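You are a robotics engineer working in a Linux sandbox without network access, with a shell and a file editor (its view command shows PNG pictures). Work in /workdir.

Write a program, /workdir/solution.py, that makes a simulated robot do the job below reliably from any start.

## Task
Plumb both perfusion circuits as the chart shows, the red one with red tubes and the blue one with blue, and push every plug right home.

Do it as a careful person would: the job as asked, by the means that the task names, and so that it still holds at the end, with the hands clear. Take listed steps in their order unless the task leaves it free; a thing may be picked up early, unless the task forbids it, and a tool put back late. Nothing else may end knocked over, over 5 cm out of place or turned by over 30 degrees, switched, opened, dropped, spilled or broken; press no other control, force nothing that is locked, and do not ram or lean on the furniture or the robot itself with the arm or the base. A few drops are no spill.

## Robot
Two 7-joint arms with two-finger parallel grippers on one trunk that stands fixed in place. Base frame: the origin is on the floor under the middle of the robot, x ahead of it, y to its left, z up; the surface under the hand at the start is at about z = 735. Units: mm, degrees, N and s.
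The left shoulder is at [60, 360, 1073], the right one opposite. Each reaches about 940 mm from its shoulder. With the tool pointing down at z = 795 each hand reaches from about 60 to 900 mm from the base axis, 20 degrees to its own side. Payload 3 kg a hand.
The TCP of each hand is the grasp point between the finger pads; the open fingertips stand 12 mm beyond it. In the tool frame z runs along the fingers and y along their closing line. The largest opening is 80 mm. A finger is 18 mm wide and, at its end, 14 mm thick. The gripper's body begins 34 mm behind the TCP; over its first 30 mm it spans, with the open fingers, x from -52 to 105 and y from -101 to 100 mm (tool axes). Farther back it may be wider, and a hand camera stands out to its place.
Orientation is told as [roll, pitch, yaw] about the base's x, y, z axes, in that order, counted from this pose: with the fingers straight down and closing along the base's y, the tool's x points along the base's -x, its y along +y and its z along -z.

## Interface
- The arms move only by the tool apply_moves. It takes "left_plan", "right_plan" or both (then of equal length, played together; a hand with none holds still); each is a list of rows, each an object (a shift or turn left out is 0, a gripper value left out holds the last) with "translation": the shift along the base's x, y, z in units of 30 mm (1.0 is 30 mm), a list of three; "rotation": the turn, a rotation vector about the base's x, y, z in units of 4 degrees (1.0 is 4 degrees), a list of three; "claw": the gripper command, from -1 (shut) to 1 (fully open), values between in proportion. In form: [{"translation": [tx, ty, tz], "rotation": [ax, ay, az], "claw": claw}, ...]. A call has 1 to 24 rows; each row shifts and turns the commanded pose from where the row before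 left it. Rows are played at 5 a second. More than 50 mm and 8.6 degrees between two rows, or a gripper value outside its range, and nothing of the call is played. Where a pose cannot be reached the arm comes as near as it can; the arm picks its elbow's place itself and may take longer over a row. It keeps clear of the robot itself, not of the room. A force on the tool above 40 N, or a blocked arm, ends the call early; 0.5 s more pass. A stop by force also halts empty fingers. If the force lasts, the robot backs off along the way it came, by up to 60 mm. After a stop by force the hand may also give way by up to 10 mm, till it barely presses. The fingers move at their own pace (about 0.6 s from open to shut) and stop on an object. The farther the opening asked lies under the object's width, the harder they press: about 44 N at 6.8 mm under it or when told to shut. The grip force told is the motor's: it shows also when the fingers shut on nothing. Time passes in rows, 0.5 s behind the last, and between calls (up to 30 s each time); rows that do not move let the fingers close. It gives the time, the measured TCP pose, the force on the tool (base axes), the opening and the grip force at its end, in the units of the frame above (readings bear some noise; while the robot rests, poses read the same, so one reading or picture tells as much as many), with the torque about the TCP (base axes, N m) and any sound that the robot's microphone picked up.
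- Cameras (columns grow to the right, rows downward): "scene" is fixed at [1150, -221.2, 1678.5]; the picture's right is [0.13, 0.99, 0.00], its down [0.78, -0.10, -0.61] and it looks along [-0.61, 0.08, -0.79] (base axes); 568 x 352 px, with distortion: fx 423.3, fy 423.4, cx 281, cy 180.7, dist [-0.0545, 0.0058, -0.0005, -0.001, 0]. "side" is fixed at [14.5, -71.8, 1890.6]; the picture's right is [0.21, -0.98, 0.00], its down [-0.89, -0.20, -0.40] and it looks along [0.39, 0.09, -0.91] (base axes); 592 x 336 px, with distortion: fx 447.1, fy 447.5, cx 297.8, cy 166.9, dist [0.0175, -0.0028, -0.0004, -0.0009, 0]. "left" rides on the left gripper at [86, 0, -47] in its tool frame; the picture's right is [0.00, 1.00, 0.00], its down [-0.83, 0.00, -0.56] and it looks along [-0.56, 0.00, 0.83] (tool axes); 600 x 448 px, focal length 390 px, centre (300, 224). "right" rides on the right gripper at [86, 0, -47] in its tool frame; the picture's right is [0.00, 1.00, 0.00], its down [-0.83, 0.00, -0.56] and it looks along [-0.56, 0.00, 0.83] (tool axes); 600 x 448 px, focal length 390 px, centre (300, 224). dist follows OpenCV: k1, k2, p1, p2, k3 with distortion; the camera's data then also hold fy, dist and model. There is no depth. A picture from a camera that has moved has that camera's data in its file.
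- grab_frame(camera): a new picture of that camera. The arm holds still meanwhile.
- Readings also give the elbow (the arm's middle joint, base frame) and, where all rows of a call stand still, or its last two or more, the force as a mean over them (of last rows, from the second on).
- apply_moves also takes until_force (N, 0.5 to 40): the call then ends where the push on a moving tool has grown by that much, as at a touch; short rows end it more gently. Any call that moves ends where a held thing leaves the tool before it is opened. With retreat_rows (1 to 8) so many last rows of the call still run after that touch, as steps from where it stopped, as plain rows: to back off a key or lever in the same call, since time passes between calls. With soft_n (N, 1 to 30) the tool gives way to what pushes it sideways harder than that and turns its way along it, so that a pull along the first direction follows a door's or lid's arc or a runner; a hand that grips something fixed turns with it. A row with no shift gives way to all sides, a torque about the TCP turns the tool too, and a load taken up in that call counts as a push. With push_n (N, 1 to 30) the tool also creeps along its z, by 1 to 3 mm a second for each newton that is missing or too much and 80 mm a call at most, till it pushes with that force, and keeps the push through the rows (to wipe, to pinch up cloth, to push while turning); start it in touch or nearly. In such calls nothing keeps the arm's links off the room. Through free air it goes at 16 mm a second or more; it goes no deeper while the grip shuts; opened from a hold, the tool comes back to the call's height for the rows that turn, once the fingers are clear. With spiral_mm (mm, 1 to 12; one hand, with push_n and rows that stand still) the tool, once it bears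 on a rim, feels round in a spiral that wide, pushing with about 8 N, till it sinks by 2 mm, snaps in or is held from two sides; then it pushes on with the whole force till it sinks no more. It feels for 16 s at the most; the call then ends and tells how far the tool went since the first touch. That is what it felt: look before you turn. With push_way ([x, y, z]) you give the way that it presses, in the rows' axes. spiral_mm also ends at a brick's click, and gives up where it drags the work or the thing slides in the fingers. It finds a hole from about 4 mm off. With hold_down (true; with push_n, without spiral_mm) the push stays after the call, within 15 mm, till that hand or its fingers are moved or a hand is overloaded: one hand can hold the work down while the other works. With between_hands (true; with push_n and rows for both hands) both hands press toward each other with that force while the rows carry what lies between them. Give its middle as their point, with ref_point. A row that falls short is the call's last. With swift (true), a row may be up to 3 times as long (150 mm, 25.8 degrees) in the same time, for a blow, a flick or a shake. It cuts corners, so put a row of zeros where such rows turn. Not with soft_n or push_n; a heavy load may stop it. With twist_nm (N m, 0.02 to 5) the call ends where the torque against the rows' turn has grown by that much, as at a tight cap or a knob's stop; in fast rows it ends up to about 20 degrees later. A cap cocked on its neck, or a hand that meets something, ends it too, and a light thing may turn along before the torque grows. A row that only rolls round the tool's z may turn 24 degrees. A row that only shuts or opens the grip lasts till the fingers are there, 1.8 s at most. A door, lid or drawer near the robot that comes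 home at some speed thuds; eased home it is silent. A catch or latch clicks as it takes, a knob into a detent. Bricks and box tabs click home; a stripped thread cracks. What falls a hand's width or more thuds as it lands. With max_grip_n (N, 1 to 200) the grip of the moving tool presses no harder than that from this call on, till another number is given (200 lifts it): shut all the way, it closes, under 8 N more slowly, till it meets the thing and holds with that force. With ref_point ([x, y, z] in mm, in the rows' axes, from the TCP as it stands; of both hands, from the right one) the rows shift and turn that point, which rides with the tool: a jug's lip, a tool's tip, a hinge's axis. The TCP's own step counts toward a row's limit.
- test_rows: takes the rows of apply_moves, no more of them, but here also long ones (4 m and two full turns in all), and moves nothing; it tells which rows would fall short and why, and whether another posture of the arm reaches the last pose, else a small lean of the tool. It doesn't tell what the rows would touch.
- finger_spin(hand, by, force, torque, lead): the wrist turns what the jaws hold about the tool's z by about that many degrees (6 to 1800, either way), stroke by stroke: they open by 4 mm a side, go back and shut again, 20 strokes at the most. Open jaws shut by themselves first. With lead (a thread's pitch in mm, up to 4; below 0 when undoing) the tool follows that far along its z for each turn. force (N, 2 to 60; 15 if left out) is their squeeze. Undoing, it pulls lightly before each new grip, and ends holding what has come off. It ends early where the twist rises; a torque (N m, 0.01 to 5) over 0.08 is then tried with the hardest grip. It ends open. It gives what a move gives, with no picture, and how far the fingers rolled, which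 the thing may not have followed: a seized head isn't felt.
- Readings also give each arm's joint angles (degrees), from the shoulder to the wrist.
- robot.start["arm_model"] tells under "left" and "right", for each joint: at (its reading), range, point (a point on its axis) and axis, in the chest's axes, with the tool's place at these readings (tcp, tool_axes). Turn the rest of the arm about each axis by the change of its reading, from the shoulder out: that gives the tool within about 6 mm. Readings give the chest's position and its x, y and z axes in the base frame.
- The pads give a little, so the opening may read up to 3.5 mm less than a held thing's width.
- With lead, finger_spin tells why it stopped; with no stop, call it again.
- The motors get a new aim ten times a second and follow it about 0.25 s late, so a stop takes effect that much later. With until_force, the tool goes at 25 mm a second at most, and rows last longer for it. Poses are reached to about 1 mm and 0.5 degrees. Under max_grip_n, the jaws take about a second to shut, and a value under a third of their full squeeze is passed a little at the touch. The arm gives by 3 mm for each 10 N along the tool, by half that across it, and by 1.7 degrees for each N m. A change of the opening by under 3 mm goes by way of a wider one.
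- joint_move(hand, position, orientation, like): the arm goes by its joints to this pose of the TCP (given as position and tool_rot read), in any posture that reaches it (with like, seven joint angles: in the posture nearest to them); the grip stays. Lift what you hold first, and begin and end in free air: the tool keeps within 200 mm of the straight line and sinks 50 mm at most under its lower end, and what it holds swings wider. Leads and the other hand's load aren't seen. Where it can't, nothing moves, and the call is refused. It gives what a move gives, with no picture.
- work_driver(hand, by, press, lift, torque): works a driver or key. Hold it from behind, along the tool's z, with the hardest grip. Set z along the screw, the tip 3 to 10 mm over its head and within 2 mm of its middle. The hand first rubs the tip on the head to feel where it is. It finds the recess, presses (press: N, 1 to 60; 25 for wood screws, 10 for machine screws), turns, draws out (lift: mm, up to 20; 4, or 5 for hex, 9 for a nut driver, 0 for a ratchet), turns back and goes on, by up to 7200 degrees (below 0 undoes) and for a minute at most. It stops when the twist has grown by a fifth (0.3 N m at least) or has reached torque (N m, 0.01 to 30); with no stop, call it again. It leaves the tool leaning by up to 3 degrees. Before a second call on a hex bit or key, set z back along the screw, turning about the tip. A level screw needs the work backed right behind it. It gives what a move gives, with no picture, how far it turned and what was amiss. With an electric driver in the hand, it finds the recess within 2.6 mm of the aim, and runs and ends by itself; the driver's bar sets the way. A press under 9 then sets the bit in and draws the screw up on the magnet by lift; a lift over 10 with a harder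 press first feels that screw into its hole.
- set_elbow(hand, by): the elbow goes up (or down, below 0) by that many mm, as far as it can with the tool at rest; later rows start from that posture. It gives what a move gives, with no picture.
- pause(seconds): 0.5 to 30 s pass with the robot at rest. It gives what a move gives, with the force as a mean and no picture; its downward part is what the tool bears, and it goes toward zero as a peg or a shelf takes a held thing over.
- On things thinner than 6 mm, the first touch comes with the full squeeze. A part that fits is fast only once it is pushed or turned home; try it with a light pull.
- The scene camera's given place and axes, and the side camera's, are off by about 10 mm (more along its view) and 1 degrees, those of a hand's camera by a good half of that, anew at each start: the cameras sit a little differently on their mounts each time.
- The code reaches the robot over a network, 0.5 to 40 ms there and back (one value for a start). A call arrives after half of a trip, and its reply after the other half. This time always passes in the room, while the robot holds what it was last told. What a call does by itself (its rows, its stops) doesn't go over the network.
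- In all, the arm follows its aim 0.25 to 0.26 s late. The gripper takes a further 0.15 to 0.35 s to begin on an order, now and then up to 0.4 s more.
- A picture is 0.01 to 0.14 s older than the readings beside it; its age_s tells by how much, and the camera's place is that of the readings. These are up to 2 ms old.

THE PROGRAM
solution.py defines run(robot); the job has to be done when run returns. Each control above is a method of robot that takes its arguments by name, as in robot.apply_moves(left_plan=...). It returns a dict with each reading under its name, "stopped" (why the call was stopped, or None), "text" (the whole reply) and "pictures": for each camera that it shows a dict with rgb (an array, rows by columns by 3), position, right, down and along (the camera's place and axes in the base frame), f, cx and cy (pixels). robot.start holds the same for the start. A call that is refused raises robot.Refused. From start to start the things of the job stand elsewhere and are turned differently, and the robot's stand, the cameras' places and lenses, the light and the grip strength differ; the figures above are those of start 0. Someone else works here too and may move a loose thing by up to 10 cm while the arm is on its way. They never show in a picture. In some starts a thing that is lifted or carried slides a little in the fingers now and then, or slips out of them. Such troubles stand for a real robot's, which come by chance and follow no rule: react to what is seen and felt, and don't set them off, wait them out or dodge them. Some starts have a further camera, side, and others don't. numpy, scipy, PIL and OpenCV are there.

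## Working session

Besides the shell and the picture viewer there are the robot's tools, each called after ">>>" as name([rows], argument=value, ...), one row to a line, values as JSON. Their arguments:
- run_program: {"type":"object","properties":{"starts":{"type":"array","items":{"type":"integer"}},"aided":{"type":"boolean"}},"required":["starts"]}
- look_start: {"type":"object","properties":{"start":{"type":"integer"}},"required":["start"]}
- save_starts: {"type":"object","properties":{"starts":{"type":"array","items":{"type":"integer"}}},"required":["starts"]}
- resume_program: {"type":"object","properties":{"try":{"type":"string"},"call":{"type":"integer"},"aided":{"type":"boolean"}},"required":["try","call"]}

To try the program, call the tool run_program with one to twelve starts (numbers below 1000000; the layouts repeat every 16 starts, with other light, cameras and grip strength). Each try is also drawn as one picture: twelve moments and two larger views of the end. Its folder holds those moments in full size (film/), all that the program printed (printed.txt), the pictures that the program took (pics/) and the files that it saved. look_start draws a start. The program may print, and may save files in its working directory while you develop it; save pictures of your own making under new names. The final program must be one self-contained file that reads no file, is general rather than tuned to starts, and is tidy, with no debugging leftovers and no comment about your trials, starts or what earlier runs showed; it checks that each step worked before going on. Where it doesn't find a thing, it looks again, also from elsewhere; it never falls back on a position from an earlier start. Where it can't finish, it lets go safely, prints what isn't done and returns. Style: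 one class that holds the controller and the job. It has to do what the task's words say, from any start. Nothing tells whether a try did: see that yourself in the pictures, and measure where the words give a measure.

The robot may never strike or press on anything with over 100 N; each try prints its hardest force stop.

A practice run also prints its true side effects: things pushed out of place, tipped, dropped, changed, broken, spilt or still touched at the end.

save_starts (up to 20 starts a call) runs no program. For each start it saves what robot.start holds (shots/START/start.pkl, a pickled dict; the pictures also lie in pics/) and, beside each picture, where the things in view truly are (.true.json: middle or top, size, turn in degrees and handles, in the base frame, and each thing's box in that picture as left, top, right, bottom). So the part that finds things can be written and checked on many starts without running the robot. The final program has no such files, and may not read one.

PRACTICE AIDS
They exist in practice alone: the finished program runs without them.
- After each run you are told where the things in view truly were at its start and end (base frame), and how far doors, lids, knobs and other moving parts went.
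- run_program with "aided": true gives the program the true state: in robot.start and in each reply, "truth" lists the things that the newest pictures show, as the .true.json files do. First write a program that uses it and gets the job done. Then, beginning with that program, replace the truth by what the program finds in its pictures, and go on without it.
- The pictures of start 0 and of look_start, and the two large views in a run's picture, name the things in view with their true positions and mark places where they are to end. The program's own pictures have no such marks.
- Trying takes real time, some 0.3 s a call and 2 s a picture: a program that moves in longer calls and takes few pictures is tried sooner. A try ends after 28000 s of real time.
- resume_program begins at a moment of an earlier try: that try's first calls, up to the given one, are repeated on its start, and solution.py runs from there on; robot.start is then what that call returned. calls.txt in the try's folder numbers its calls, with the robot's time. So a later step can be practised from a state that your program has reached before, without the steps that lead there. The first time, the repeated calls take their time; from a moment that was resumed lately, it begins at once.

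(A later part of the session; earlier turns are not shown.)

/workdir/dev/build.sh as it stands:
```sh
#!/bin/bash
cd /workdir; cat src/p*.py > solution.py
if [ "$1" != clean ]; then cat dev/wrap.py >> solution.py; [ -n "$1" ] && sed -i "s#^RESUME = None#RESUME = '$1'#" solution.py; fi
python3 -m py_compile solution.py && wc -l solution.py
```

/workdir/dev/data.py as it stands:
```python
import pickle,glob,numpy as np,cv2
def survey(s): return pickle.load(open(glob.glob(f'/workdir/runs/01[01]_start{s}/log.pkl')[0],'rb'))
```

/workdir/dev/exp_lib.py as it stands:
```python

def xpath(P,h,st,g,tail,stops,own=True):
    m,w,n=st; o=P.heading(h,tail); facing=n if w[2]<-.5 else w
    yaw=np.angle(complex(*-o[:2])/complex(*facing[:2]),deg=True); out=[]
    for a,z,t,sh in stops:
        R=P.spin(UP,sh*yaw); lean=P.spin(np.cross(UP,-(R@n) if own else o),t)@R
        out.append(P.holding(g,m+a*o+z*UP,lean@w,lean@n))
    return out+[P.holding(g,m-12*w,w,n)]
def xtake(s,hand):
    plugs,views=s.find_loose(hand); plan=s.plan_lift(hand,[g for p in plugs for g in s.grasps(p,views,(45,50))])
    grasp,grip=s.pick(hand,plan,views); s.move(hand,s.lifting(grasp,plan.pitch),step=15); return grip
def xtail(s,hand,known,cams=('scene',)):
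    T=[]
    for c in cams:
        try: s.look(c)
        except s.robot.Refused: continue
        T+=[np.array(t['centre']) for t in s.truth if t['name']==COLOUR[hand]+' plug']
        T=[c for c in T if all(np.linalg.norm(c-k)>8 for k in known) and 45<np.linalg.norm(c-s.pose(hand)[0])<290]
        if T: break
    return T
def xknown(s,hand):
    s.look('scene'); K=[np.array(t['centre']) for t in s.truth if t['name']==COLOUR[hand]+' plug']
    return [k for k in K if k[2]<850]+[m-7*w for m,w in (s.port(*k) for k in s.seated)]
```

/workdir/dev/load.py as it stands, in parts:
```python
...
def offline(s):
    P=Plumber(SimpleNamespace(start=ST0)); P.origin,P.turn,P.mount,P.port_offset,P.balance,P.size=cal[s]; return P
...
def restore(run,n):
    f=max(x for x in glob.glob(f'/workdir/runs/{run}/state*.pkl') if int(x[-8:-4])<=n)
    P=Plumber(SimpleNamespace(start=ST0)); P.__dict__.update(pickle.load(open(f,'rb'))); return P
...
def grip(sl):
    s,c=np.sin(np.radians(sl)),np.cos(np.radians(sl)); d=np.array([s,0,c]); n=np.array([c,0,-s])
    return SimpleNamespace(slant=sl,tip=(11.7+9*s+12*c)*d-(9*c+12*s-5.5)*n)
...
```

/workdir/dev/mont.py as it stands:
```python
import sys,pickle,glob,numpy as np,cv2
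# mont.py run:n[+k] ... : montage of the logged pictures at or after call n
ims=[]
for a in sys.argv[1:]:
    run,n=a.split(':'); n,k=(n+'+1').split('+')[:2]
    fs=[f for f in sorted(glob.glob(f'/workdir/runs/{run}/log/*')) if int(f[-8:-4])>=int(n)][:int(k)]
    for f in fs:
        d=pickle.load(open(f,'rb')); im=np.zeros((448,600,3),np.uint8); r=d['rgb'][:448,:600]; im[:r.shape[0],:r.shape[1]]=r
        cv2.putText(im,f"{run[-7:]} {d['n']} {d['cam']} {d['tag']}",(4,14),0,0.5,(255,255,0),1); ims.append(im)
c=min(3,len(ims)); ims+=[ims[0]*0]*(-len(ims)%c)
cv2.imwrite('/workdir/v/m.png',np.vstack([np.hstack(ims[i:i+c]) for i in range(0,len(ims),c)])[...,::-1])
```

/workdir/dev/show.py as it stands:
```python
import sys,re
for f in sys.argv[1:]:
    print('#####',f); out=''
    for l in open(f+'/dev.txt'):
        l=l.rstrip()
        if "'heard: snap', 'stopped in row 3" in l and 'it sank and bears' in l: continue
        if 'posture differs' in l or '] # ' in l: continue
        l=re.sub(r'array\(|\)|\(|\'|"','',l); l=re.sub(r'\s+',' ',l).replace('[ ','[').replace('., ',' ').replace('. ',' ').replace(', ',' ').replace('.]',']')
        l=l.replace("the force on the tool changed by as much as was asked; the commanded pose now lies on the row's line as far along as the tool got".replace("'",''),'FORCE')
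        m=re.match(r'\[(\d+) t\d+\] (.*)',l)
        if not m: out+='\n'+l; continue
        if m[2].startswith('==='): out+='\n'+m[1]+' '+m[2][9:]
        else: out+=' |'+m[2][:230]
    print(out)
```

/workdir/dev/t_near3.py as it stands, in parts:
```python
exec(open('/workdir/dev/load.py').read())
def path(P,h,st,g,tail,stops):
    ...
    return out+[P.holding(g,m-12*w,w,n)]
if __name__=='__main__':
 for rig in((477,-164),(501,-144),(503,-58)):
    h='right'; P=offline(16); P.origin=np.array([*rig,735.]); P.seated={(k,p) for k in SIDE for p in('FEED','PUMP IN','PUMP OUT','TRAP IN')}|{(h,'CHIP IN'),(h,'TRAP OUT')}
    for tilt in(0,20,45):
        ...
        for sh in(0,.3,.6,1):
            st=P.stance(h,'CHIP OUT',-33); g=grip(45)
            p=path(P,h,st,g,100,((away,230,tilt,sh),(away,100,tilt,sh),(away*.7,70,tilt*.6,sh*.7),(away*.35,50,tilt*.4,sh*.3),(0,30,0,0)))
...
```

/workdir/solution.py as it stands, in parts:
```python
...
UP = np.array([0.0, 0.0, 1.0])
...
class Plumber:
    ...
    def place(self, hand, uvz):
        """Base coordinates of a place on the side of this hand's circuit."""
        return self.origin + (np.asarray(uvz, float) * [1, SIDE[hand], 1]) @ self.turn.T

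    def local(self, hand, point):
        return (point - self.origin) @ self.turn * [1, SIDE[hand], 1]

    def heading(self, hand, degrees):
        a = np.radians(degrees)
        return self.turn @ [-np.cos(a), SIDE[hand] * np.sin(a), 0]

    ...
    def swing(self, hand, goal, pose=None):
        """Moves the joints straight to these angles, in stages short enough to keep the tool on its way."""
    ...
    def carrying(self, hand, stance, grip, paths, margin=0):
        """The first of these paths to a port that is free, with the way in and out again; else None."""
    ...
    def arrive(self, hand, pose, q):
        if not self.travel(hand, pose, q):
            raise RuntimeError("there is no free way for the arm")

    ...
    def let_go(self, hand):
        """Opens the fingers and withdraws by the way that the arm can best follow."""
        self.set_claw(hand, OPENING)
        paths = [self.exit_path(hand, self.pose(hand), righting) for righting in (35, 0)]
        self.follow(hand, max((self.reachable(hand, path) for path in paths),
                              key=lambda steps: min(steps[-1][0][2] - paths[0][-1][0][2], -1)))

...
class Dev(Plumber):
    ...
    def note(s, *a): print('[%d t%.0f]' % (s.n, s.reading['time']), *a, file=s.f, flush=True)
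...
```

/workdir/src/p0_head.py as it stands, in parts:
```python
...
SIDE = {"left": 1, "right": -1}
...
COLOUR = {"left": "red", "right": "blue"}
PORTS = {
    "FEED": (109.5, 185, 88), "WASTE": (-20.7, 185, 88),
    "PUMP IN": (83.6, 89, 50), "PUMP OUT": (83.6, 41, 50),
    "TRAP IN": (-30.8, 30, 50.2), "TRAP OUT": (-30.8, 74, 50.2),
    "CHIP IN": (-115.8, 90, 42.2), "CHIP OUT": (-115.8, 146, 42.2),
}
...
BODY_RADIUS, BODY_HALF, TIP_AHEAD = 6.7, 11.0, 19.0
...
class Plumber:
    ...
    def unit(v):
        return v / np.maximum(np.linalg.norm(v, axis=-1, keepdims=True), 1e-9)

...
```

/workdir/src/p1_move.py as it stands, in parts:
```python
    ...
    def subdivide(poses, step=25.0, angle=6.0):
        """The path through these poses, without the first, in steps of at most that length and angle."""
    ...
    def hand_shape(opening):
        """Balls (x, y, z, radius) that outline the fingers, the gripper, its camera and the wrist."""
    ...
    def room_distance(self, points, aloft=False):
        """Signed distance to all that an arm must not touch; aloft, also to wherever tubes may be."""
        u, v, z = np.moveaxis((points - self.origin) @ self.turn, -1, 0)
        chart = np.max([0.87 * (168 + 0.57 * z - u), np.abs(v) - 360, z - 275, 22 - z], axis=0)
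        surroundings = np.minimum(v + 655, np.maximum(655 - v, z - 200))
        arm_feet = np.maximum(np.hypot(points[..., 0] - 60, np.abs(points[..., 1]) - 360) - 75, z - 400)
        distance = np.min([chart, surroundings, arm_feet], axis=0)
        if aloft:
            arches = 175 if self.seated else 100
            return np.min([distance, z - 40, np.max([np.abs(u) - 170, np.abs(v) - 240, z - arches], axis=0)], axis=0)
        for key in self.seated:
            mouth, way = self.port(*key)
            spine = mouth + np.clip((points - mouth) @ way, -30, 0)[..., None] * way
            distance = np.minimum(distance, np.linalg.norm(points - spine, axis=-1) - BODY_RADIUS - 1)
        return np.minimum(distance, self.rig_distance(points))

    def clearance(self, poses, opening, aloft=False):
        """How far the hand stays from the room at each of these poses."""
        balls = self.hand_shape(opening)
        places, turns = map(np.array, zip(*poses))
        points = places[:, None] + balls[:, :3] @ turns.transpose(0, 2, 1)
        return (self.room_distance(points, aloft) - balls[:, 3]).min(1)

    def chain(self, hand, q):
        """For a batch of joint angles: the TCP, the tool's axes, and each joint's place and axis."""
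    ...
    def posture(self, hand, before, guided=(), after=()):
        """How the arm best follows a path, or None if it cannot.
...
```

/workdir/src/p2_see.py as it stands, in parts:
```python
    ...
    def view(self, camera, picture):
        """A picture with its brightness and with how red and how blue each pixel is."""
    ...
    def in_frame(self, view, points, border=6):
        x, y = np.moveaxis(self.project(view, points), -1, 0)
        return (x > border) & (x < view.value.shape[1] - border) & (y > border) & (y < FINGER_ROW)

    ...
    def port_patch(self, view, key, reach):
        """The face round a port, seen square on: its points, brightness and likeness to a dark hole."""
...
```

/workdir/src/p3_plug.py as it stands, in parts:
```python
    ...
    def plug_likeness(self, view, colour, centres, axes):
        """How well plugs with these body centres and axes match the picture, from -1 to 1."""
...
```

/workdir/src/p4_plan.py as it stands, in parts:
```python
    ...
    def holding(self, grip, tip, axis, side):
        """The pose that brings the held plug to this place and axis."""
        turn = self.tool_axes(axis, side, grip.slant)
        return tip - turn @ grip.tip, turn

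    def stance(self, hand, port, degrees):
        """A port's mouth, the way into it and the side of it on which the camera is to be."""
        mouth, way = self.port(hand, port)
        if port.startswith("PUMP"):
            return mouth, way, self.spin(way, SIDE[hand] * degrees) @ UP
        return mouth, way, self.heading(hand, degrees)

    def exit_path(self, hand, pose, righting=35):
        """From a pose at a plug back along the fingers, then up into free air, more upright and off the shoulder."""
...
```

View /workdir/runs/016_start39/film.png

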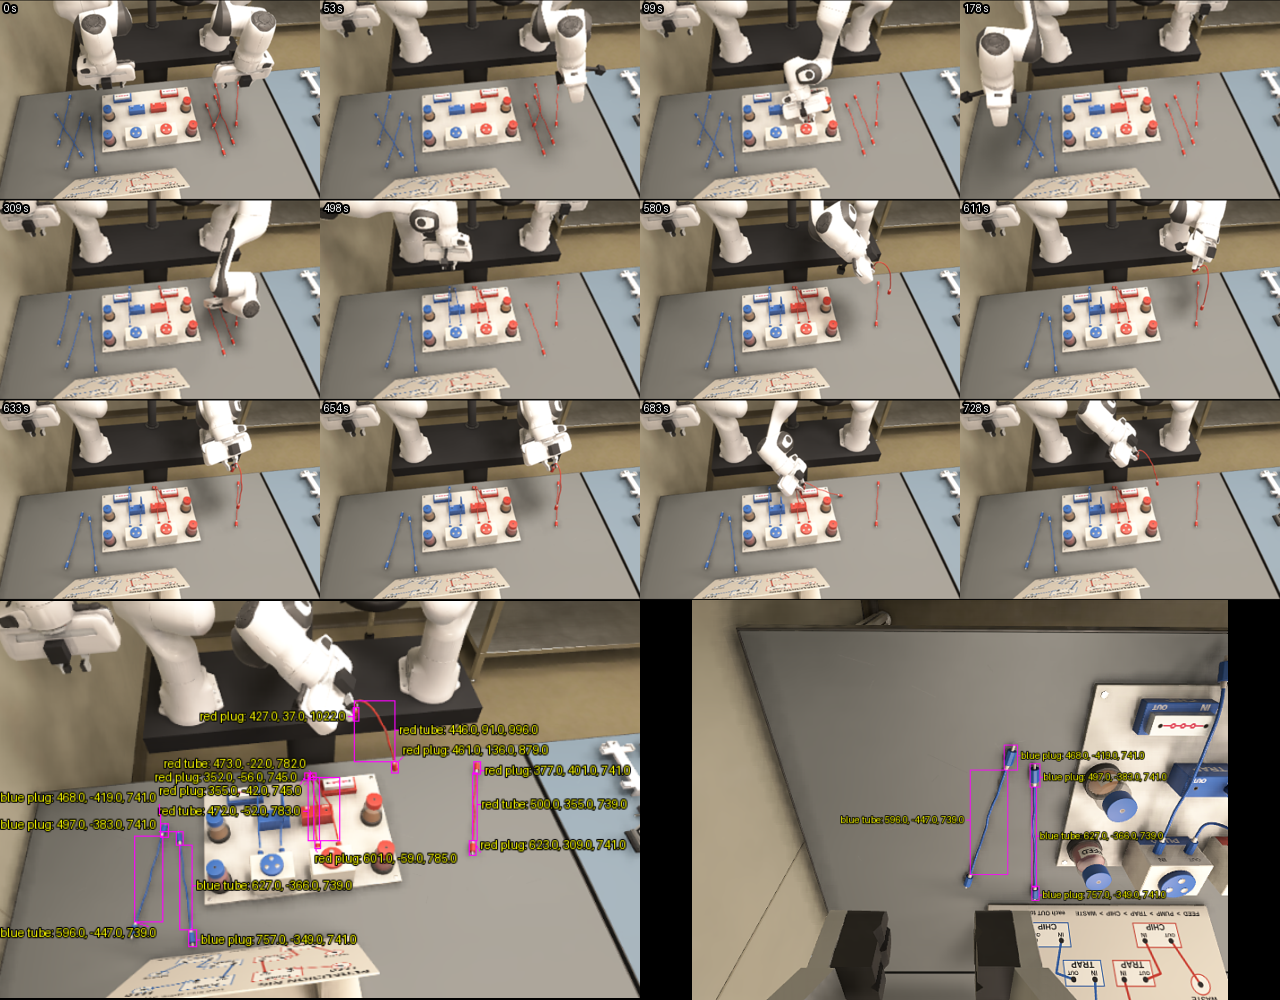

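```bash
cd /workdir; cat > dev/t_near4.py <<'E'
exec(open('/workdir/dev/load.py').read()); exec(open('/workdir/dev/exp_lib.py').read())
for rig in((477,-164),(501,-144),(526,-146),(503,-58)):
    h='right'; P=offline(16); P.origin=np.array([*rig,735.]); P.seated={(k,p) for k in SIDE for p in('FEED','PUMP IN','PUMP OUT','TRAP IN')}|{(h,'CHIP IN'),(h,'TRAP OUT')}
    for az in(-33,-38):
      for top in(230,):
        line=''
        for tail in(105,115,125,135):
          line+=' | %d:'%tail
          for away in (90,140):
            st=P.stance(h,'CHIP OUT',az); g=grip(45)
            p=xpath(P,h,st,g,tail,((away,top,0,0),(away,95,0,0),(away*.5,65,0,0),(0,30,0,0)))
            m,w,n=st; home=P.holding(g,m+8*w,w,n)
            a=P.posture(h,p[:1],p[1:],[home]+P.exit_path(h,home)[:2]); c=P.clearance(P.subdivide(p,15),12).min()
            line+=' %3d(c%d)'%(a.leeway if a else -1,c)
        print(rig,az,line,flush=True)
E
time python3 dev/t_near4.py
```

```text
(477, -164) -33  | 105:  -1(c15)  -1(c15) | 115:  -1(c15)  -1(c15) | 125:  -1(c15)  -1(c15) | 135:  -1(c15)   0(c15)
(477, -164) -38  | 105:   1(c14)  -1(c14) | 115:   1(c14)  -1(c14) | 125:   2(c14)   1(c14) | 135:   3(c14)   2(c14)
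(501, -144) -33  | 105:   2(c15)  -1(c15) | 115:  -1(c15)   0(c15) | 125:   3(c15)   3(c15) | 135:  -1(c15)   9(c15)
(501, -144) -38  | 105:   4(c14)   1(c14) | 115:   4(c14)   2(c14) | 125:   4(c14)   7(c14) | 135:   4(c14)   9(c14)
(526, -146) -33  | 105:   3(c15)   1(c15) | 115:  -1(c15)   6(c15) | 125:   3(c15)  11(c15) | 135:   7(c15)  16(c15)
(526, -146) -38  | 105:   5(c14)   3(c14) | 115:   5(c14)   6(c14) | 125:   5(c14)  11(c14) | 135:   6(c14)  14(c14)
(503, -58) -33  | 105:   1(c15)   5(c15) | 115:  -1(c15)   5(c15) | 125:   2(c15)   3(c15) | 135:   3(c15)   2(c15)
(503, -58) -38  | 105:  -1(c14)   2(c14) | 115:  -1(c14)   2(c14) | 125:   4(c14)   7(c14) | 135:   7(c14)   8(c14)
real	0m10.177s
user	0m9.855s
sys	0m0.279s
```

```bash
cd /workdir; cat > dev/exp4.py <<'E'
V={'old':((84,290,0,1),(84,50,0,1),(45,30,0,.5),(22,8,0,0)),
'V1':((125,290,0,1),(125,150,0,1),(84,125,0,1),(50,80,0,1),(28,35,0,.5),(22,8,0,0)),
'V2':((125,250,-35,1),(125,110,-35,1),(70,55,-15,1),(28,20,0,.5),(22,8,0,0)),
'V3':((150,250,-35,1),(150,120,-35,1),(70,55,-15,1),(28,20,0,.5),(22,8,0,0)),
'V4':((125,250,-35,1),(125,60,-35,1),(80,40,-15,1),(28,20,0,.5),(22,8,0,0))}
def run(robot):
    s=Dev(robot); h='left'; s.extra=dict(step=(h,'x',None))
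    try:
      for k,order in enumerate((('V2','V3','V4'),('V3','V1','V2'),('V4','V2','V1'))):
        grip=xtake(s,h); known=xknown(s,h)
        for v in order:
          for port,az in (('PUMP IN',15),('PUMP OUT',0))[::1 if k!=1 else -1]:
            st=s.stance(h,port,az); p=xpath(s,h,st,grip,0,V[v],False); r=s.carrying(h,st,grip,[p]); a=r and s.posture(h,p[:1],p[1:],r.leaving)
            if not a: s.note('no way',v,port,r is None); continue
            s.arrive(h,p[0],a.q); f=lambda:[s.local(h,t).round() for t in xtail(s,h,known,('scene',))]
            top=f()
            for q,ps in a.waypoints: s.swing(h,q,ps)
            s.note('lay',k,v,port,'lee%.0f'%a.leeway,top,f())
            for q,ps in a.waypoints[-2::-1]+[(a.q,p[0])]: s.swing(h,q,ps)
        # lay it down far out
        ax=s.heading(h,180); P=[]
        for u,z,t in ((-40,300,0),(-40,190,0),(60,110,0),(120,40,0),(150,8,0)):
            P.append(s.holding(grip,s.place(h,(u,520-40*k,z)),ax,UP))
        a=s.posture(h,P[:1],P[1:]); s.arrive(h,P[0],a.q)
        for q,ps in a.waypoints: s.swing(h,q,ps)
        s.let_go(h); s.note('down',[s.local(h,t).round() for t in xknown(s,h)])
    except Exception: traceback.print_exc(file=s.f)
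E
sed -i 's/45<np.linalg.norm(c-s.pose(hand)\[0\])<290/45<np.linalg.norm(c-s.pose(hand)[0])<300/' dev/exp_lib.py
dev/build.sh /workdir/runs/015_start39/state0025.pkl; cat dev/exp_lib.py dev/exp4.py >> solution.py
```

```text
1079 solution.py
```

>>> resume_program(try="015_start39", call=25, aided=true)

```text
start 39: the program ran to its end; ended at 490 s after 373 calls; force stops 0; side effects: pf red1 a is still touched; picture: runs/017_start39/film.png
truly, at the start (base frame, mm): red tube middle [625.0, 202.0, 739.0]; red plug middle [494.0, 194.0, 741.0], turned -87.0 degrees; red plug middle [755.0, 209.0, 741.0], turned -87.0 degrees; red tube middle [580.0, 258.0, 739.0]; red plug middle [449.0, 251.0, 741.0], turned -88.0 degrees; red plug middle [711.0, 265.0, 741.0], turned -88.0 degrees; red tube middle [502.0, 255.0, 741.0]; red plug middle [374.0, 275.0, 741.0], turned -92.0 degrees; red plug middle [617.0, 198.0, 745.0], turned -127.0 degrees; red tube middle [500.0, 355.0, 739.0]; red plug middle [377.0, 401.0, 741.0], turned -111.0 degrees; red plug middle [623.0, 309.0, 741.0], turned -111.0 degrees; blue tube middle [627.0, -366.0, 739.0]; blue plug middle [497.0, -383.0, 741.0], turned -83.0 degrees; blue plug middle [757.0, -349.0, 741.0], turned -83.0 degrees; blue tube middle [596.0, -447.0, 739.0]
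truly, at the end (base frame, mm): red tube middle [624.0, 202.0, 739.0]; red plug middle [494.0, 194.0, 741.0], turned -86.0 degrees; red plug middle [755.0, 209.0, 741.0], turned -87.0 degrees; red tube middle [507.0, 303.0, 992.0]; red plug middle [533.0, 252.0, 1087.0], turned 42.0 degrees; red plug middle [522.0, 301.0, 868.0], turned 53.0 degrees; red tube middle [531.0, 419.0, 742.0]; red plug middle [659.0, 419.0, 743.0], turned 85.0 degrees; red plug middle [401.0, 414.0, 741.0], turned 93.0 degrees; red tube middle [500.0, 355.0, 739.0]; red plug middle [378.0, 401.0, 741.0], turned -110.0 degrees; red plug middle [623.0, 309.0, 741.0], turned -111.0 degrees; blue tube middle [627.0, -366.0, 739.0]; blue plug middle [497.0, -383.0, 741.0], turned -83.0 degrees; blue plug middle [757.0, -349.0, 741.0], turned -83.0 degrees; blue tube middle [596.0, -447.0, 739.0]
```

```bash
cd /workdir; grep -v "posture differs\|\] #" runs/017_start39/dev.txt | sed 's/array//g' | cut -c1-260
```

```text
[32 t49]   plugs 3 6
[32 t49]   plan 150 0s [-168.  376.    6.] sl45 sk0 c0 p45 lee22
[40 t68]   picked 0.88 w 11.4 true 0.3 0.2
[53 t87] lay 0 V2 PUMP IN lee25 [([-143.,  107.,  130.])] [([-196.,   87.,    9.])]
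[68 t102] lay 0 V2 PUMP OUT lee23 [([-180.,   62.,  139.])] [([-198.,   25.,    8.])]
[84 t118] lay 0 V3 PUMP IN lee32 [([-189.,   54.,  134.])] [([-196.,   91.,    9.])]
[101 t135] lay 0 V3 PUMP OUT lee22 [([-197.,   64.,  135.])] [([-198.,   24.,    8.])]
[117 t151] lay 0 V4 PUMP IN lee28 [([-130.,  140.,  129.])] [([-197.,   68.,    9.])]
[132 t166] lay 0 V4 PUMP OUT lee25 [([-182.,   67.,  140.])] [([-177.,  -45.,    9.])]
[149 t192] down [([-32., 294.,   6.]), ([229., 310.,   6.]), ([-77., 352.,   6.]), ([185., 366.,   6.]), ([133., 520.,   8.]), ([-125.,  514.,    6.]), ([-149.,  501.,    6.]), ([ 97., 410.,   6.])]
[156 t202]   plugs 3 6
[156 t202]   plan 147 1s [-92. 351.   6.] sl45 sk0 c0 p25 lee10
[164 t220]   picked 0.87 w 11.8 true 0.2 -0.0
[178 t240] lay 1 V3 PUMP OUT lee23 [([-186.,   45.,  136.])] [([-199.,   25.,    8.])]
[195 t256] lay 1 V3 PUMP IN lee31 [([-195.,   62.,  137.])] [([-196.,   86.,    9.])]
[212 t273] lay 1 V1 PUMP OUT lee38 [([-158.,   49.,  130.])] [([-197.,   23.,    8.])]
[229 t288] lay 1 V1 PUMP IN lee40 [([-148.,   67.,  129.])] [([-196.,   89.,    9.])]
[245 t305] lay 1 V2 PUMP OUT lee23 [([-161.,   50.,  133.])] [([-198.,   24.,    8.])]
[260 t320] lay 1 V2 PUMP IN lee26 [([-167.,   65.,  135.])] [([-196.,   95.,   10.])]
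[277 t347] down [([-32., 294.,   6.]), ([229., 310.,   6.]), ([132., 481.,   8.]), ([-125.,  470.,    6.]), ([133., 520.,   8.]), ([-125.,  514.,    6.]), ([-149.,  501.,    6.]), ([ 97., 410.,   6.])]
[284 t357]   plugs 3 6
[284 t357]   plan 174 2s [146. 480.   3.] sl50 sk0 c1 p25 lee8
[292 t378]   picked 0.94 w 11.5 true 0.1 -0.4
[304 t394] lay 2 V4 PUMP IN lee31 [([-164.,  102.,  129.])] [([-193.,   90.,   10.])]
[319 t409] lay 2 V4 PUMP OUT lee29 [([-155.,   55.,  131.])] [([-190.,    1.,    9.])]
[334 t424] lay 2 V2 PUMP IN lee30 [([-153.,   66.,  134.])] [([-195.,   84.,   10.])]
[349 t439] lay 2 V2 PUMP OUT lee29 [([-149.,   54.,  132.])] [([-193.,   11.,    9.])]
[365 t455] lay 2 V1 PUMP IN lee40 [([-138.,   78.,  129.])] [([-191.,   95.,   10.])]
[382 t470] lay 2 V1 PUMP OUT lee36 [([-137.,   52.,  131.])] [([-189.,    2.,   10.])]
[391 t483] REFUSED joint_move it found no way there; nothing moved [ 41. -17. -10. 144.  64.  -2.  15.] [ 38. -23. -17. 151. 120. -23.  71.]
[391 t483] REFUSED joint_move it found no way there; nothing moved [ 41. -17. -10. 144.  64.  -2.  15.] [ 38. -22. -14. 149.  93.  -7.  46.]
[391 t483] REFUSED joint_move it found no way there; nothing moved [ 41. -17. -10. 144.  64.  -2.  15.] [ 43. -22. -14. 150.  89.  -8.  49.]
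[392 t488] REFUSED joint_move it found no way there; nothing moved [ 40. -23. -15. 149.  87.  -1.  41.] [ 38. -23. -17. 151. 120. -23.  71.]
[393 t490] REFUSED joint_move it found no way there; nothing moved [ 40. -24. -16. 150.  98.  -4.  43.] [ 38. -23. -17. 151. 120. -23.  71.]
Traceback (most recent call last):
  File "solution.py", line 1126, in run
    a=s.posture(h,P[:1],P[1:]); s.arrive(h,P[0],a.q)
                                ~~~~~~~~^^^^^^^^^^^^
  File "solution.py", line 882, in arrive
    raise RuntimeError("there is no free way for the arm")
RuntimeError: there is no free way for the arm
```

```bash
cd /workdir; cat > dev/t_self.py <<'E'
exec(open('/workdir/dev/load.py').read())
P=offline(16); B=P.hand_shape(24)[:-3]
def gap(h,q):
    tcp,tool,J,A=P.chain(h,np.array([q],float)); pts=tcp[0]+B[:,:3]@tool[0].T
    w=J[0,5]; ax=P.unit(A[0,4]); ax*=np.sign(ax@(J[0,3]-w)); t=np.clip((pts-w)@ax,0,384); d=np.linalg.norm(pts-w-t[:,None]*ax,axis=1)-B[:,3]
    i=d.argmin(); return '%.0f'%d[i],B[i,:3],'t%.0f'%t[i]
for tag,q in(('ref',[43,-22,-14,150,89,-8,49]),('ref',[38,-22,-14,149,93,-7,46]),('ref',[38,-23,-17,151,120,-23,71]),('ok',[40,-24,-16,150,98,-4,43]),('ok',[41,-17,-10,144,64,-2,15])): print(tag,q,*gap('left',q))
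for q in([-56,-64,133,158,139,6,-19],[109,45,-68,158,-139,6,-137],[112,56,-44,154,135,-5,-17],[110,54,-69,154,-136,-5,-131],[100,50,-39,149,136,-15,-19],[109,61,-69,149,-136,-15,-123]): print(q,*gap('right',q))
E
python3 dev/t_self.py; grep -h REFUSED runs/01[35]*/dev.txt | cut -c1-200 | sort | uniq | head -30; python3 - <<'E'
import re,glob,pickle,numpy as np
Q=[]
for f in glob.glob('/workdir/runs/01[2357]*/log/*.pkl'):
    d=pickle.load(open(f,'rb'))
    for h in('left','right'): Q.append(d['state'][h+'_joint angles'])
Q=np.array(Q); print(Q.min(0),Q.max(0)); print(np.unique(Q[Q[:,5]<8].round(),axis=0))
E
```

```text
ref [43, -22, -14, 150, 89, -8, 49] 70 [   0.   70. -132.] t0
ref [38, -22, -14, 149, 93, -7, 46] 72 [   0.   70. -132.] t0
ref [38, -23, -17, 151, 120, -23, 71] 56 [   0.   70. -132.] t0
ok [40, -24, -16, 150, 98, -4, 43] 74 [   0.   70. -132.] t0
ok [41, -17, -10, 144, 64, -2, 15] 98 [   0.   70. -132.] t0
[-56, -64, 133, 158, 139, 6, -19] 94 [   0.   70. -132.] t0
[109, 45, -68, 158, -139, 6, -137] 74 [   0.   70. -132.] t0
[112, 56, -44, 154, 135, -5, -17] 96 [   0.   70. -132.] t0
[110, 54, -69, 154, -136, -5, -131] 70 [   0.   70. -132.] t0
[100, 50, -39, 149, 136, -15, -19] 94 [   0.   70. -132.] t0
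[109, 61, -69, 149, -136, -15, -123] 64 [   0.   70. -132.] t0
[118 t268] REFUSED joint_move it found no way there; nothing moved [ 46. -43. -32. 157. -20.  67. -41.] [ 79. -72. -60. 172. -77.  74. -94.]
[119 t270] REFUSED joint_move it found no way there; nothing moved [ 72. -58. -68. 148. -22.  68. -83.] [ 79. -72. -60. 172. -77.  74. -94.]
[120 t273] REFUSED joint_move it found no way there; nothing moved [  77.  -50.  -63.  156.  -57.   49. -100.] [ 79. -72. -60. 172. -77.  74. -94.]
[121 t275] REFUSED joint_move it found no way there; nothing moved [  77.  -49.  -58.  156.  -53.   57. -112.] [ 79. -72. -60. 172. -77.  74. -94.]
[122 t277] REFUSED joint_move it found no way there; nothing moved [ 82. -60. -63. 155. -48.  66. -92.] [ 79. -72. -60. 172. -77.  74. -94.]
[131 t295] REFUSED joint_move it found no way there; nothing moved [ 47. -41. -32. 158. -17.  62. -54.] [ 79. -72. -60. 172. -77.  74. -94.]
[132 t298] REFUSED joint_move it found no way there; nothing moved [ 64. -50. -45. 157. -35.  72. -70.] [ 79. -72. -60. 172. -77.  74. -94.]
[133 t300] REFUSED joint_move it found no way there; nothing moved [ 77. -51. -53. 153. -46.  76. -66.] [ 79. -72. -60. 172. -77.  74. -94.]
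[134 t301] REFUSED joint_move it found no way there; nothing moved [ 83. -59. -62. 149. -56.  81. -79.] [ 79. -72. -60. 172. -77.  74. -94.]
[135 t303] REFUSED joint_move it found no way there; nothing moved [ 86. -62. -63. 153. -63.  81. -84.] [ 79. -72. -60. 172. -77.  74. -94.]
[141 t339] REFUSED joint_move it found no way there; nothing moved [ 36. -38. -30. 155. -17.  65. -44.] [ 78. -71. -59. 172. -77.  73. -94.]
[142 t341] REFUSED joint_move it found no way there; nothing moved [ 64. -54. -46. 154. -36.  67. -75.] [ 78. -71. -59. 172. -77.  73. -94.]
[143 t343] REFUSED joint_move it found no way there; nothing moved [ 74. -57. -56. 155. -47.  70. -69.] [ 78. -71. -59. 172. -77.  73. -94.]
[144 t321] REFUSED joint_move it found no way there; nothing moved [ 46. -43. -32. 158. -19.  65. -48.] [ 79. -72. -60. 172. -77.  74. -94.]
[144 t345] REFUSED joint_move it found no way there; nothing moved [ 85. -59. -66. 153. -51.  75. -91.] [ 78. -71. -59. 172. -77.  73. -94.]
[145 t324] REFUSED joint_move it found no way there; nothing moved [ 73. -48. -42. 154. -43.  82. -85.] [ 79. -72. -60. 172. -77.  74. -94.]
[145 t346] REFUSED joint_move it found no way there; nothing moved [ 83. -63. -63. 156. -59.  69. -86.] [ 78. -71. -59. 172. -77.  73. -94.]
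[146 t326] REFUSED joint_move it found no way there; nothing moved [ 79. -56. -52. 152. -46.  77. -53.] [ 79. -72. -60. 172. -77.  74. -94.]
[147 t328] REFUSED joint_move it found no way there; nothing moved [ 82. -59. -56. 155. -48.  77. -68.] [ 79. -72. -60. 172. -77.  74. -94.]
[148 t330] REFUSED joint_move it found no way there; nothing moved [ 65. -42. -56. 156. -59.  60. -93.] [ 79. -72. -60. 172. -77.  74. -94.]
[153 t363] REFUSED joint_move it found no way there; nothing moved [ 30. -37.  -8. 151.  -6.  74. -42.] [ 78. -72. -60. 172. -77.  74. -94.]
[154 t365] REFUSED joint_move it found no way there; nothing moved [ 56. -43. -30. 153. -22.  75. -67.] [ 78. -72. -60. 172. -77.  74. -94.]
[155 t368] REFUSED joint_move it found no way there; nothing moved [  71.  -64.  -55.  157.  -42.   74. -105.] [ 78. -72. -60. 172. -77.  74. -94.]
[156 t370] REFUSED joint_move it found no way there; nothing moved [ 85. -50. -50. 155. -53.  82. -92.] [ 78. -72. -60. 172. -77.  74. -94.]
[157 t371] REFUSED joint_move it found no way there; nothing moved [  89.  -60.  -52.  155.  -56.   92. -100.] [ 78. -72. -60. 172. -77.  74. -94.]
[166 t390] REFUSED joint_move it found no way there; nothing moved [ 47. -38. -27. 157. -29.  57. -36.] [ 79. -72. -60. 172. -77.  74. -94.]
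[167 t393] REFUSED joint_move it found no way there; nothing moved [ 62. -44. -40. 156. -41.  68. -68.] [ 79. -72. -60. 172. -77.  74. -94.]
[168 t395] REFUSED joint_move it found no way there; nothing moved [ 83. -51. -49. 155. -51.  82. -84.] [ 79. -72. -60. 172. -77.  74. -94.]
[169 t397] REFUSED joint_move it found no way there; nothing moved [ 93. -46. -53. 151. -55.  68. -80.] [ 79. -72. -60. 172. -77.  74. -94.]
[170 t399] REFUSED joint_move it found no way there; nothing moved [ 90. -52. -59. 152. -50.  74. -85.] [ 79. -72. -60. 172. -77.  74. -94.]
[-124.   -85.6 -120.7   38.2 -143.8  -25.7 -193.2] [138.6  84.8 146.9 169.9 144.7 154.2 112.7]
[[ -97.  -35.  141.  154.   35.  -26.   30.]
 [ -92.  -50.  139.  140.   48.  -25.   28.]
 [ -82.  -55.  134.  131.   66.   -9.   15.]
 [ -80.  -61.  128.  143.   29.  -22.   55.]
 [ -76.  -63.  130.  135.   52.  -15.   37.]
 [ -75.  -54.  132.  124.  143.  -14.  -56.]
 [ -75.  -44.  147.  126.  136.  -26.  -44.]
 [ -72.  -65.  124.  127.   64.    4.   25.]
 [ -70.  -61.  130.  124.  143.  -13.  -50.]
 [ -70.  -60.  121.  141.    9.  -10.   75.]
 [ -68.  -61.  129.  158.   36.  -20.   65.]
 [ -67.  -76.  123.  127.   66.    1.   33.]
 [ -65.  -61.  127.  137.  124.   -0.  -29.]
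 [ -58.  -47.  125.  151.   29.   -5.   59.]
 [ -54.  -64.  123.  142.   46.    0.   53.]
 [ -54.  -53.  125.  151.   37.   -6.   57.]
 [ -50.  -58.  132.  144.  136.  -11.  -28.]
 [ -38.  -62.  119.  148.   26.    6.   78.]
 [ -30.  -46.   77.  165.   71.    5.   21.]
 [ -10.   50.  -10.   96. -102.    2.  -61.]
 [  -9.   29.    4.  134.  -11.   -5. -177.]
 [  -7.   41.  -12.  106.  -98.    3.  -65.]
 [  -5.   39.    1.  127.  -12.   -6. -176.]
 [  -4.  -19.   49.  168.   65.  -22.   20.]
 [  -4.  -19.   50.  168.   65.  -22.   20.]
 [   1.   28.   21.  134.  -47.    5.  -34.]
 [   4.   13.  -10.  154.  -10.    7.  -94.]
 [   5.   14.  -12.  151.  -25.    8.  -81.]
 [   5.   26.  -13.  147.  -30.    1.  -76.]
 [   6.   25.  -12.  149.  -12.   -0.  -91.]
 [   7.   27.   -9.  141.  -22.    7.  -73.]
 [  11.   37.   10.  128.  -53.    0.  -28.]
 [  14.  -27.  -28.  161.  -47.   -1. -152.]
 [  19.   31.    4.  131.   10.    6.  -52.]
 [  73.   48.  -38.  110.  -62.    4.  -67.]
 [  74.   48.  -38.  108.  -81.    8.  -48.]
 [  75.   48.  -39.  109.  -80.    7.  -49.]
 [  76.   49.  -41.  108.  -79.    6.  -48.]
 [  76.   49.  -41.  112.  -55.    2.  -71.]
 [  80.   51.  -45.  109.  -74.    3.  -50.]
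 [  82.   53.  -48.  110.  -68.    1.  -54.]
 [  96.   53.  -57.  136.  -11.  -17.   74.]
 [  98.   54.  -60.  128.  -33.  -10.   96.]
 [  98.   55.  -59.  129.  -25.  -10.   91.]
 [  99.   57.  -64.  135.  -34.  -19.   97.]
 [ 106.   53.  -59.  128.  -26.   -3.   96.]
 [ 107.   54.  -57.  129.  -13.   -4.   84.]
 [ 110.   57.  -53.  132.  145.   -4.  -56.]
 [ 113.   53.  -57.  126.  -15.    4.   91.]
 [ 113.   54.  -56.  126.  -12.    4.   88.]
 [ 119.   53.  -65.  143.  -23.   -9.   98.]
 [ 123.   60.  -56.  146.  143.    3.  -45.]]
```

```bash
cd /workdir; grep -c "pop" runs/01[235]*/dev.txt | tr '\n' ' '; for r in runs/01[35]*; do python3 dev/show.py $r | grep -A1 "TRAP OUT None" | grep -o "st-\?[0-9]* lee[0-9]*\|stance -\?[0-9]* tail [0-9]* lee [0-9]*\|tube [A-Z ]*\[[^]]*\] \(\[[^]]*\] \)\?\(1.00\|0.9[0-9]\)" | tr '\n' ';' | cut -c1-330; echo; done
```

```text
runs/012_start32/dev.txt:0 runs/012_start33/dev.txt:0 runs/012_start35/dev.txt:0 runs/013_start34/dev.txt:0 runs/013_start36/dev.txt:0 runs/013_start42/dev.txt:0 runs/015_start37/dev.txt:0 runs/015_start38/dev.txt:0 runs/015_start39/dev.txt:0 runs/015_start40/dev.txt:0 runs/015_start41/dev.txt:0 runs/015_start43/dev.txt:0 stance -12 tail 68 lee 13;tube TRAP OUT [-118.5 269.9 6.4] [-0.99 0.11 0.0] 0.94;tube TRAP OUT [-51.9 255.9 17.3] [-0.15 0.55 -0.82] 1.00;stance -12 tail 60 lee 12;

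stance -12 tail 68 lee 14;tube TRAP OUT [-54.6 255 14.7] [-0.15 0.53 -0.83] 0.97;stance -12 tail 60 lee 9;tube TRAP OUT [-76.7 254.4 1.2] [-0.25 -0.62 -0.74] 1.00;

stance -12 tail 60 lee 9;tube TRAP OUT [-75.1 255.9 1.2] [-0.27 0.62 -0.73] 0.97;stance -12 tail 60 lee 12;tube TRAP OUT [-62.7 247.9 5.1] [-0.15 -0.49 -0.86] 1.00;

st-12 lee19;st-12 lee17;tube [59 244 1] 1.00;st-12 lee11;st-12 lee19;tube [-43 260 18] 1.00;st-15 lee9;

st-12 lee11;st-12 lee13;st-12 lee9;st-12 lee10;

st-12 lee16;st-12 lee9;tube [54 246 1] 1.00;st-12 lee10;st-12 lee7;tube [69 244 1] 1.00;

st-12 lee15;st-12 lee14;tube [-55 254 16] 0.94;tube [-84 139 16] 0.94;st-15 lee21;st-12 lee21;st-12 lee16;st-12 lee17;tube [-62 250 7] 1.00;st-15 lee14;

st-12 lee9;st-12 lee7;tube [-56 257 16] 0.97;st-15 lee22;st-12 lee10;st-12 lee12;tube [40 224 16] 0.92;tube [49 252 1] 1.00;st-60 lee13;

st-12 lee5;st-25 lee8;tube [75 245 1] 1.00;st-15 lee9;tube [-182 120 1] 1.00;st-12 lee8;st-12 lee8;tube [-182 120 1] 1.00;st-12 lee8;st-12 lee10;
```

```bash
cd /workdir; python3 - <<'E'
import re
f='src/p1_move.py'; s=open(f).read()
s=s.replace("""np.clip((points - mouth) @ way, -30, 0)[..., None] * way
            distance = np.minimum(distance, np.linalg.norm(points - spine, axis=-1) - BODY_RADIUS - 1)""","""np.clip((points - mouth) @ way, -25, 0)[..., None] * way
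            distance = np.minimum(distance, np.linalg.norm(points - spine, axis=-1) - BODY_RADIUS)""")
open(f,'w').write(s)
E
cat > dev/t_near5.py <<'E'
exec(open('/workdir/dev/load.py').read()); exec(open('/workdir/dev/exp_lib.py').read())
def lee(P,h,port,az,tail,stops,sl=45):
    st=P.stance(h,port,az); g=grip(sl); p=xpath(P,h,st,g,tail,stops); m,w,n=st; home=P.holding(g,m+8*w,w,n)
    a=P.posture(h,p[:1],p[1:],[home]+P.exit_path(h,home)[:2]); c=min(P.clearance(P.subdivide(p,15),12).min()-2,P.clearance([home],24)[0])
    return '%3d%s'%(a.leeway if a else -1,'(%d)'%c if c<1 else '   ')
if __name__=='__main__':
 for rig in((477,-164),(501,-144),(503,-58),(529,48),(627,-92)):
  for h in SIDE:
    P=offline(16); P.origin=np.array([*rig,735.]); P.seated={(k,p) for k in SIDE for p in('FEED','PUMP IN','PUMP OUT','TRAP IN')}
    line=''
    for az in(-30,-40,-50):
        line+=' | %d'%az
        for t,sh in((45,1),(0,1),(45,.5),(0,.5)):
            line+=lee(P,h,'TRAP OUT',az,66,((100,240,t,sh),(100,90,t,sh),(65,60,t*.6,sh*.8),(30,45,t*.3,sh*.4),(0,30,0,0)))
    print(rig,h[0],line,flush=True)
E
time python3 dev/t_near5.py
```

```text
(477, -164) l  | -30  7(-2)  1(-2) 20(-2) 20(-2) | -40  7(-3)  1(-3) 19(-3) 18(-3) | -50  7(-1)  0(-1) 18(-1) 16(-1)
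(477, -164) r  | -30 11(-2)  5(-2) 11(-2)  7(-2) | -40 14(-3) 11(-3) 15(-3) 13(-3) | -50 14(-1) 17(-1) 15(-1) 14(-1)
(501, -144) l  | -30 10(-2)  2(-2) 17(-2) 19(-2) | -40 10(-3)  3(-3) 22(-3) 18(-3) | -50 10(-1)  2(-1) 18(-1) 18(-1)
(501, -144) r  | -30 17(-2) 14(-2) 17(-2) 15(-2) | -40 17(-3) 17(-3) 19(-3) 17(-3) | -50 18(-1) 18(-1) 17(-1) 18(-1)
(503, -58) l  | -30 18(-2)  9(-2) 19(-2) 18(-2) | -40 17(-3)  9(-3) 19(-3) 20(-3) | -50 17(-1)  8(-1) 19(-1) 22(-1)
(503, -58) r  | -30 21(-2) 15(-2) 18(-2) 19(-2) | -40 20(-3) 15(-3) 18(-3) 20(-3) | -50 20(-1) 15(-1) 18(-1) 18(-1)
(529, 48) l  | -30 23(-2) 15(-2) 24(-2) 19(-2) | -40 20(-3) 15(-3) 19(-3) 18(-3) | -50 21(-1) 15(-1) 22(-1) 18(-1)
(529, 48) r  | -30 18(-2) 10(-2) 32(-2) 22(-2) | -40 17(-3) 10(-3) 22(-3) 19(-3) | -50 17(-1)  9(-1) 18(-1) 23(-1)
(627, -92) l  | -30 15(-2)  5(-2) 28(-2) 23(-2) | -40 14(-3)  5(-3) 15(-3) 18(-3) | -50 14(-1)  5(-1) 25(-1) 17(-1)
(627, -92) r  | -30 22(-2) 17(-2) 34(-2) 21(-2) | -40 21(-3) 17(-3) 33(-3) 22(-3) | -50 25(-1) 17(-1) 31(-1) 22(-1)
real	0m31.898s
user	0m31.051s
sys	0m0.378s
```

```bash
cd /workdir; cat > dev/t_insp.py <<'E'
exec(open('/workdir/dev/load.py').read())
for run in sys.argv[1:]:
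    P=restore(run,9999); D=[d for d in (pickle.load(open(f,'rb')) for f in sorted(glob.glob(f'/workdir/runs/{run}/log/*'))[-16:]) if d['tag']=='inspect']
    for h in SIDE:
        V=[P.view(h,d) for d in D if d['cam']==h]; line=''
        for port in PORTS:
            m,w=P.port(h,port); off=np.arange(-4,10.1,.5); C=m-(BODY_HALF+off[:,None])*w
            vs=[v for v in V if P.in_frame(v,m-11*w,18)]
            L=np.array([P.plug_likeness(v,COLOUR[h],C,np.tile(w,(len(C),1))) for v in vs]); mean=L.mean(0)
            holes=[p[2].max() for p in (P.port_patch(v,(h,port),2) for v in V) if p]
            line+=' |%s %4.1f %.2f h%.2f'%('S' if (h,port) in D[-1]['seated'] else 'o',off[mean.argmax()],mean.max(),np.median(holes) if holes else -1)
        print(run[-2:],h[0],len(V),line)
E
python3 dev/t_insp.py 015_start37 015_start38 015_start39 015_start40 015_start41 015_start43; python3 dev/mont.py 015_start41:9999+0 2>/dev/null; ls runs/015_start41/log | tail -15 | tr '\n' ' '
```

```text
37 l 7  |S  0.5 0.28 h0.03 |S  0.5 0.33 h0.00 |S -1.0 0.71 h0.00 |S -1.0 0.73 h0.00 |S  0.5 0.37 h0.00 |S  1.0 0.30 h0.01 |o -3.0 0.02 h0.73 |S  0.5 0.63 h0.02
37 r 7  |S  0.0 0.39 h0.01 |S  0.5 0.33 h0.00 |S -0.5 0.71 h0.00 |S  0.0 0.70 h0.00 |S  0.0 0.35 h0.10 |S  0.0 0.31 h0.00 |S  0.5 0.71 h0.00 |S  1.0 0.73 h0.00
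38 l 7  |S  0.5 0.40 h0.04 |o  0.5 0.02 h0.70 |S -1.0 0.59 h0.00 |S -1.0 0.67 h0.00 |S  0.5 0.42 h0.05 |o 10.0 0.06 h0.69 |o  2.5 0.02 h0.74 |o  3.5 0.01 h0.74
38 r 7  |o -3.5 0.03 h0.53 |o  7.0 0.05 h0.61 |S  0.0 0.70 h0.00 |S -0.5 0.72 h0.00 |o  0.0 0.08 h0.54 |S  1.0 0.27 h0.00 |o  1.0 0.00 h0.74 |S  1.0 0.66 h0.00
39 l 7  |S  0.5 0.43 h0.02 |S  0.5 0.36 h0.00 |S -0.5 0.65 h0.00 |S -1.0 0.59 h0.00 |S  0.5 0.43 h0.02 |S  1.0 0.32 h0.06 |o  8.0 0.01 h0.68 |S  1.0 0.69 h0.00
39 r 7  |S  0.5 0.39 h0.02 |S  0.5 0.32 h0.00 |S -0.5 0.68 h0.00 |S -0.5 0.63 h0.00 |S  1.0 0.36 h0.08 |S  1.0 0.27 h0.01 |o -4.0 -0.01 h0.66 |S  1.5 0.69 h0.00
40 l 7  |o -4.0 0.07 h0.66 |S  0.5 0.33 h0.10 |S -0.5 0.70 h0.00 |S -0.5 0.65 h0.00 |S  0.5 0.39 h0.01 |S  1.5 0.27 h0.00 |S  0.0 0.73 h0.00 |S  0.0 0.69 h0.00
40 r 7  |S  1.0 0.40 h0.02 |S  0.5 0.37 h0.00 |S -0.5 0.74 h0.00 |S -0.5 0.75 h0.00 |o -2.5 0.07 h0.56 |S  0.5 0.34 h0.00 |S  0.0 0.69 h0.00 |S  0.5 0.75 h0.00
41 l 7  |S  0.5 0.42 h0.04 |S  0.5 0.32 h0.00 |S -0.5 0.70 h0.00 |S -0.5 0.73 h0.00 |o  7.0 0.06 h0.63 |S  0.5 0.31 h0.03 |S  0.5 0.71 h0.00 |S  1.0 0.62 h0.01
41 r 7  |S  1.0 0.42 h0.09 |S  0.5 0.38 h0.00 |S  0.5 0.72 h0.00 |S -0.5 0.70 h0.00 |o -1.5 0.08 h0.57 |S  0.5 0.33 h0.00 |S  0.5 0.70 h0.00 |S  1.0 0.75 h0.00
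43 l 7  |S  0.5 0.33 h0.00 |S  0.5 0.33 h0.00 |S -0.5 0.66 h0.00 |S -0.5 0.67 h0.00 |S  0.5 0.40 h0.00 |S  1.0 0.32 h0.05 |S  0.5 0.67 h0.00 |S  1.0 0.69 h0.02
43 r 7  |o -4.0 -0.01 h0.58 |o 10.0 0.04 h0.64 |S -1.0 0.75 h0.00 |S -1.0 0.74 h0.00 |o -1.0 0.10 h0.61 |S  0.0 0.30 h0.00 |o  8.5 0.02 h0.73 |o  9.0 0.01 h0.77
0425.pkl 0432.pkl 0434.pkl 0436.pkl 0438.pkl 0440.pkl 0442.pkl 0444.pkl 0447.pkl 0449.pkl 0451.pkl 0453.pkl 0455.pkl 0457.pkl 0459.pkl 
```

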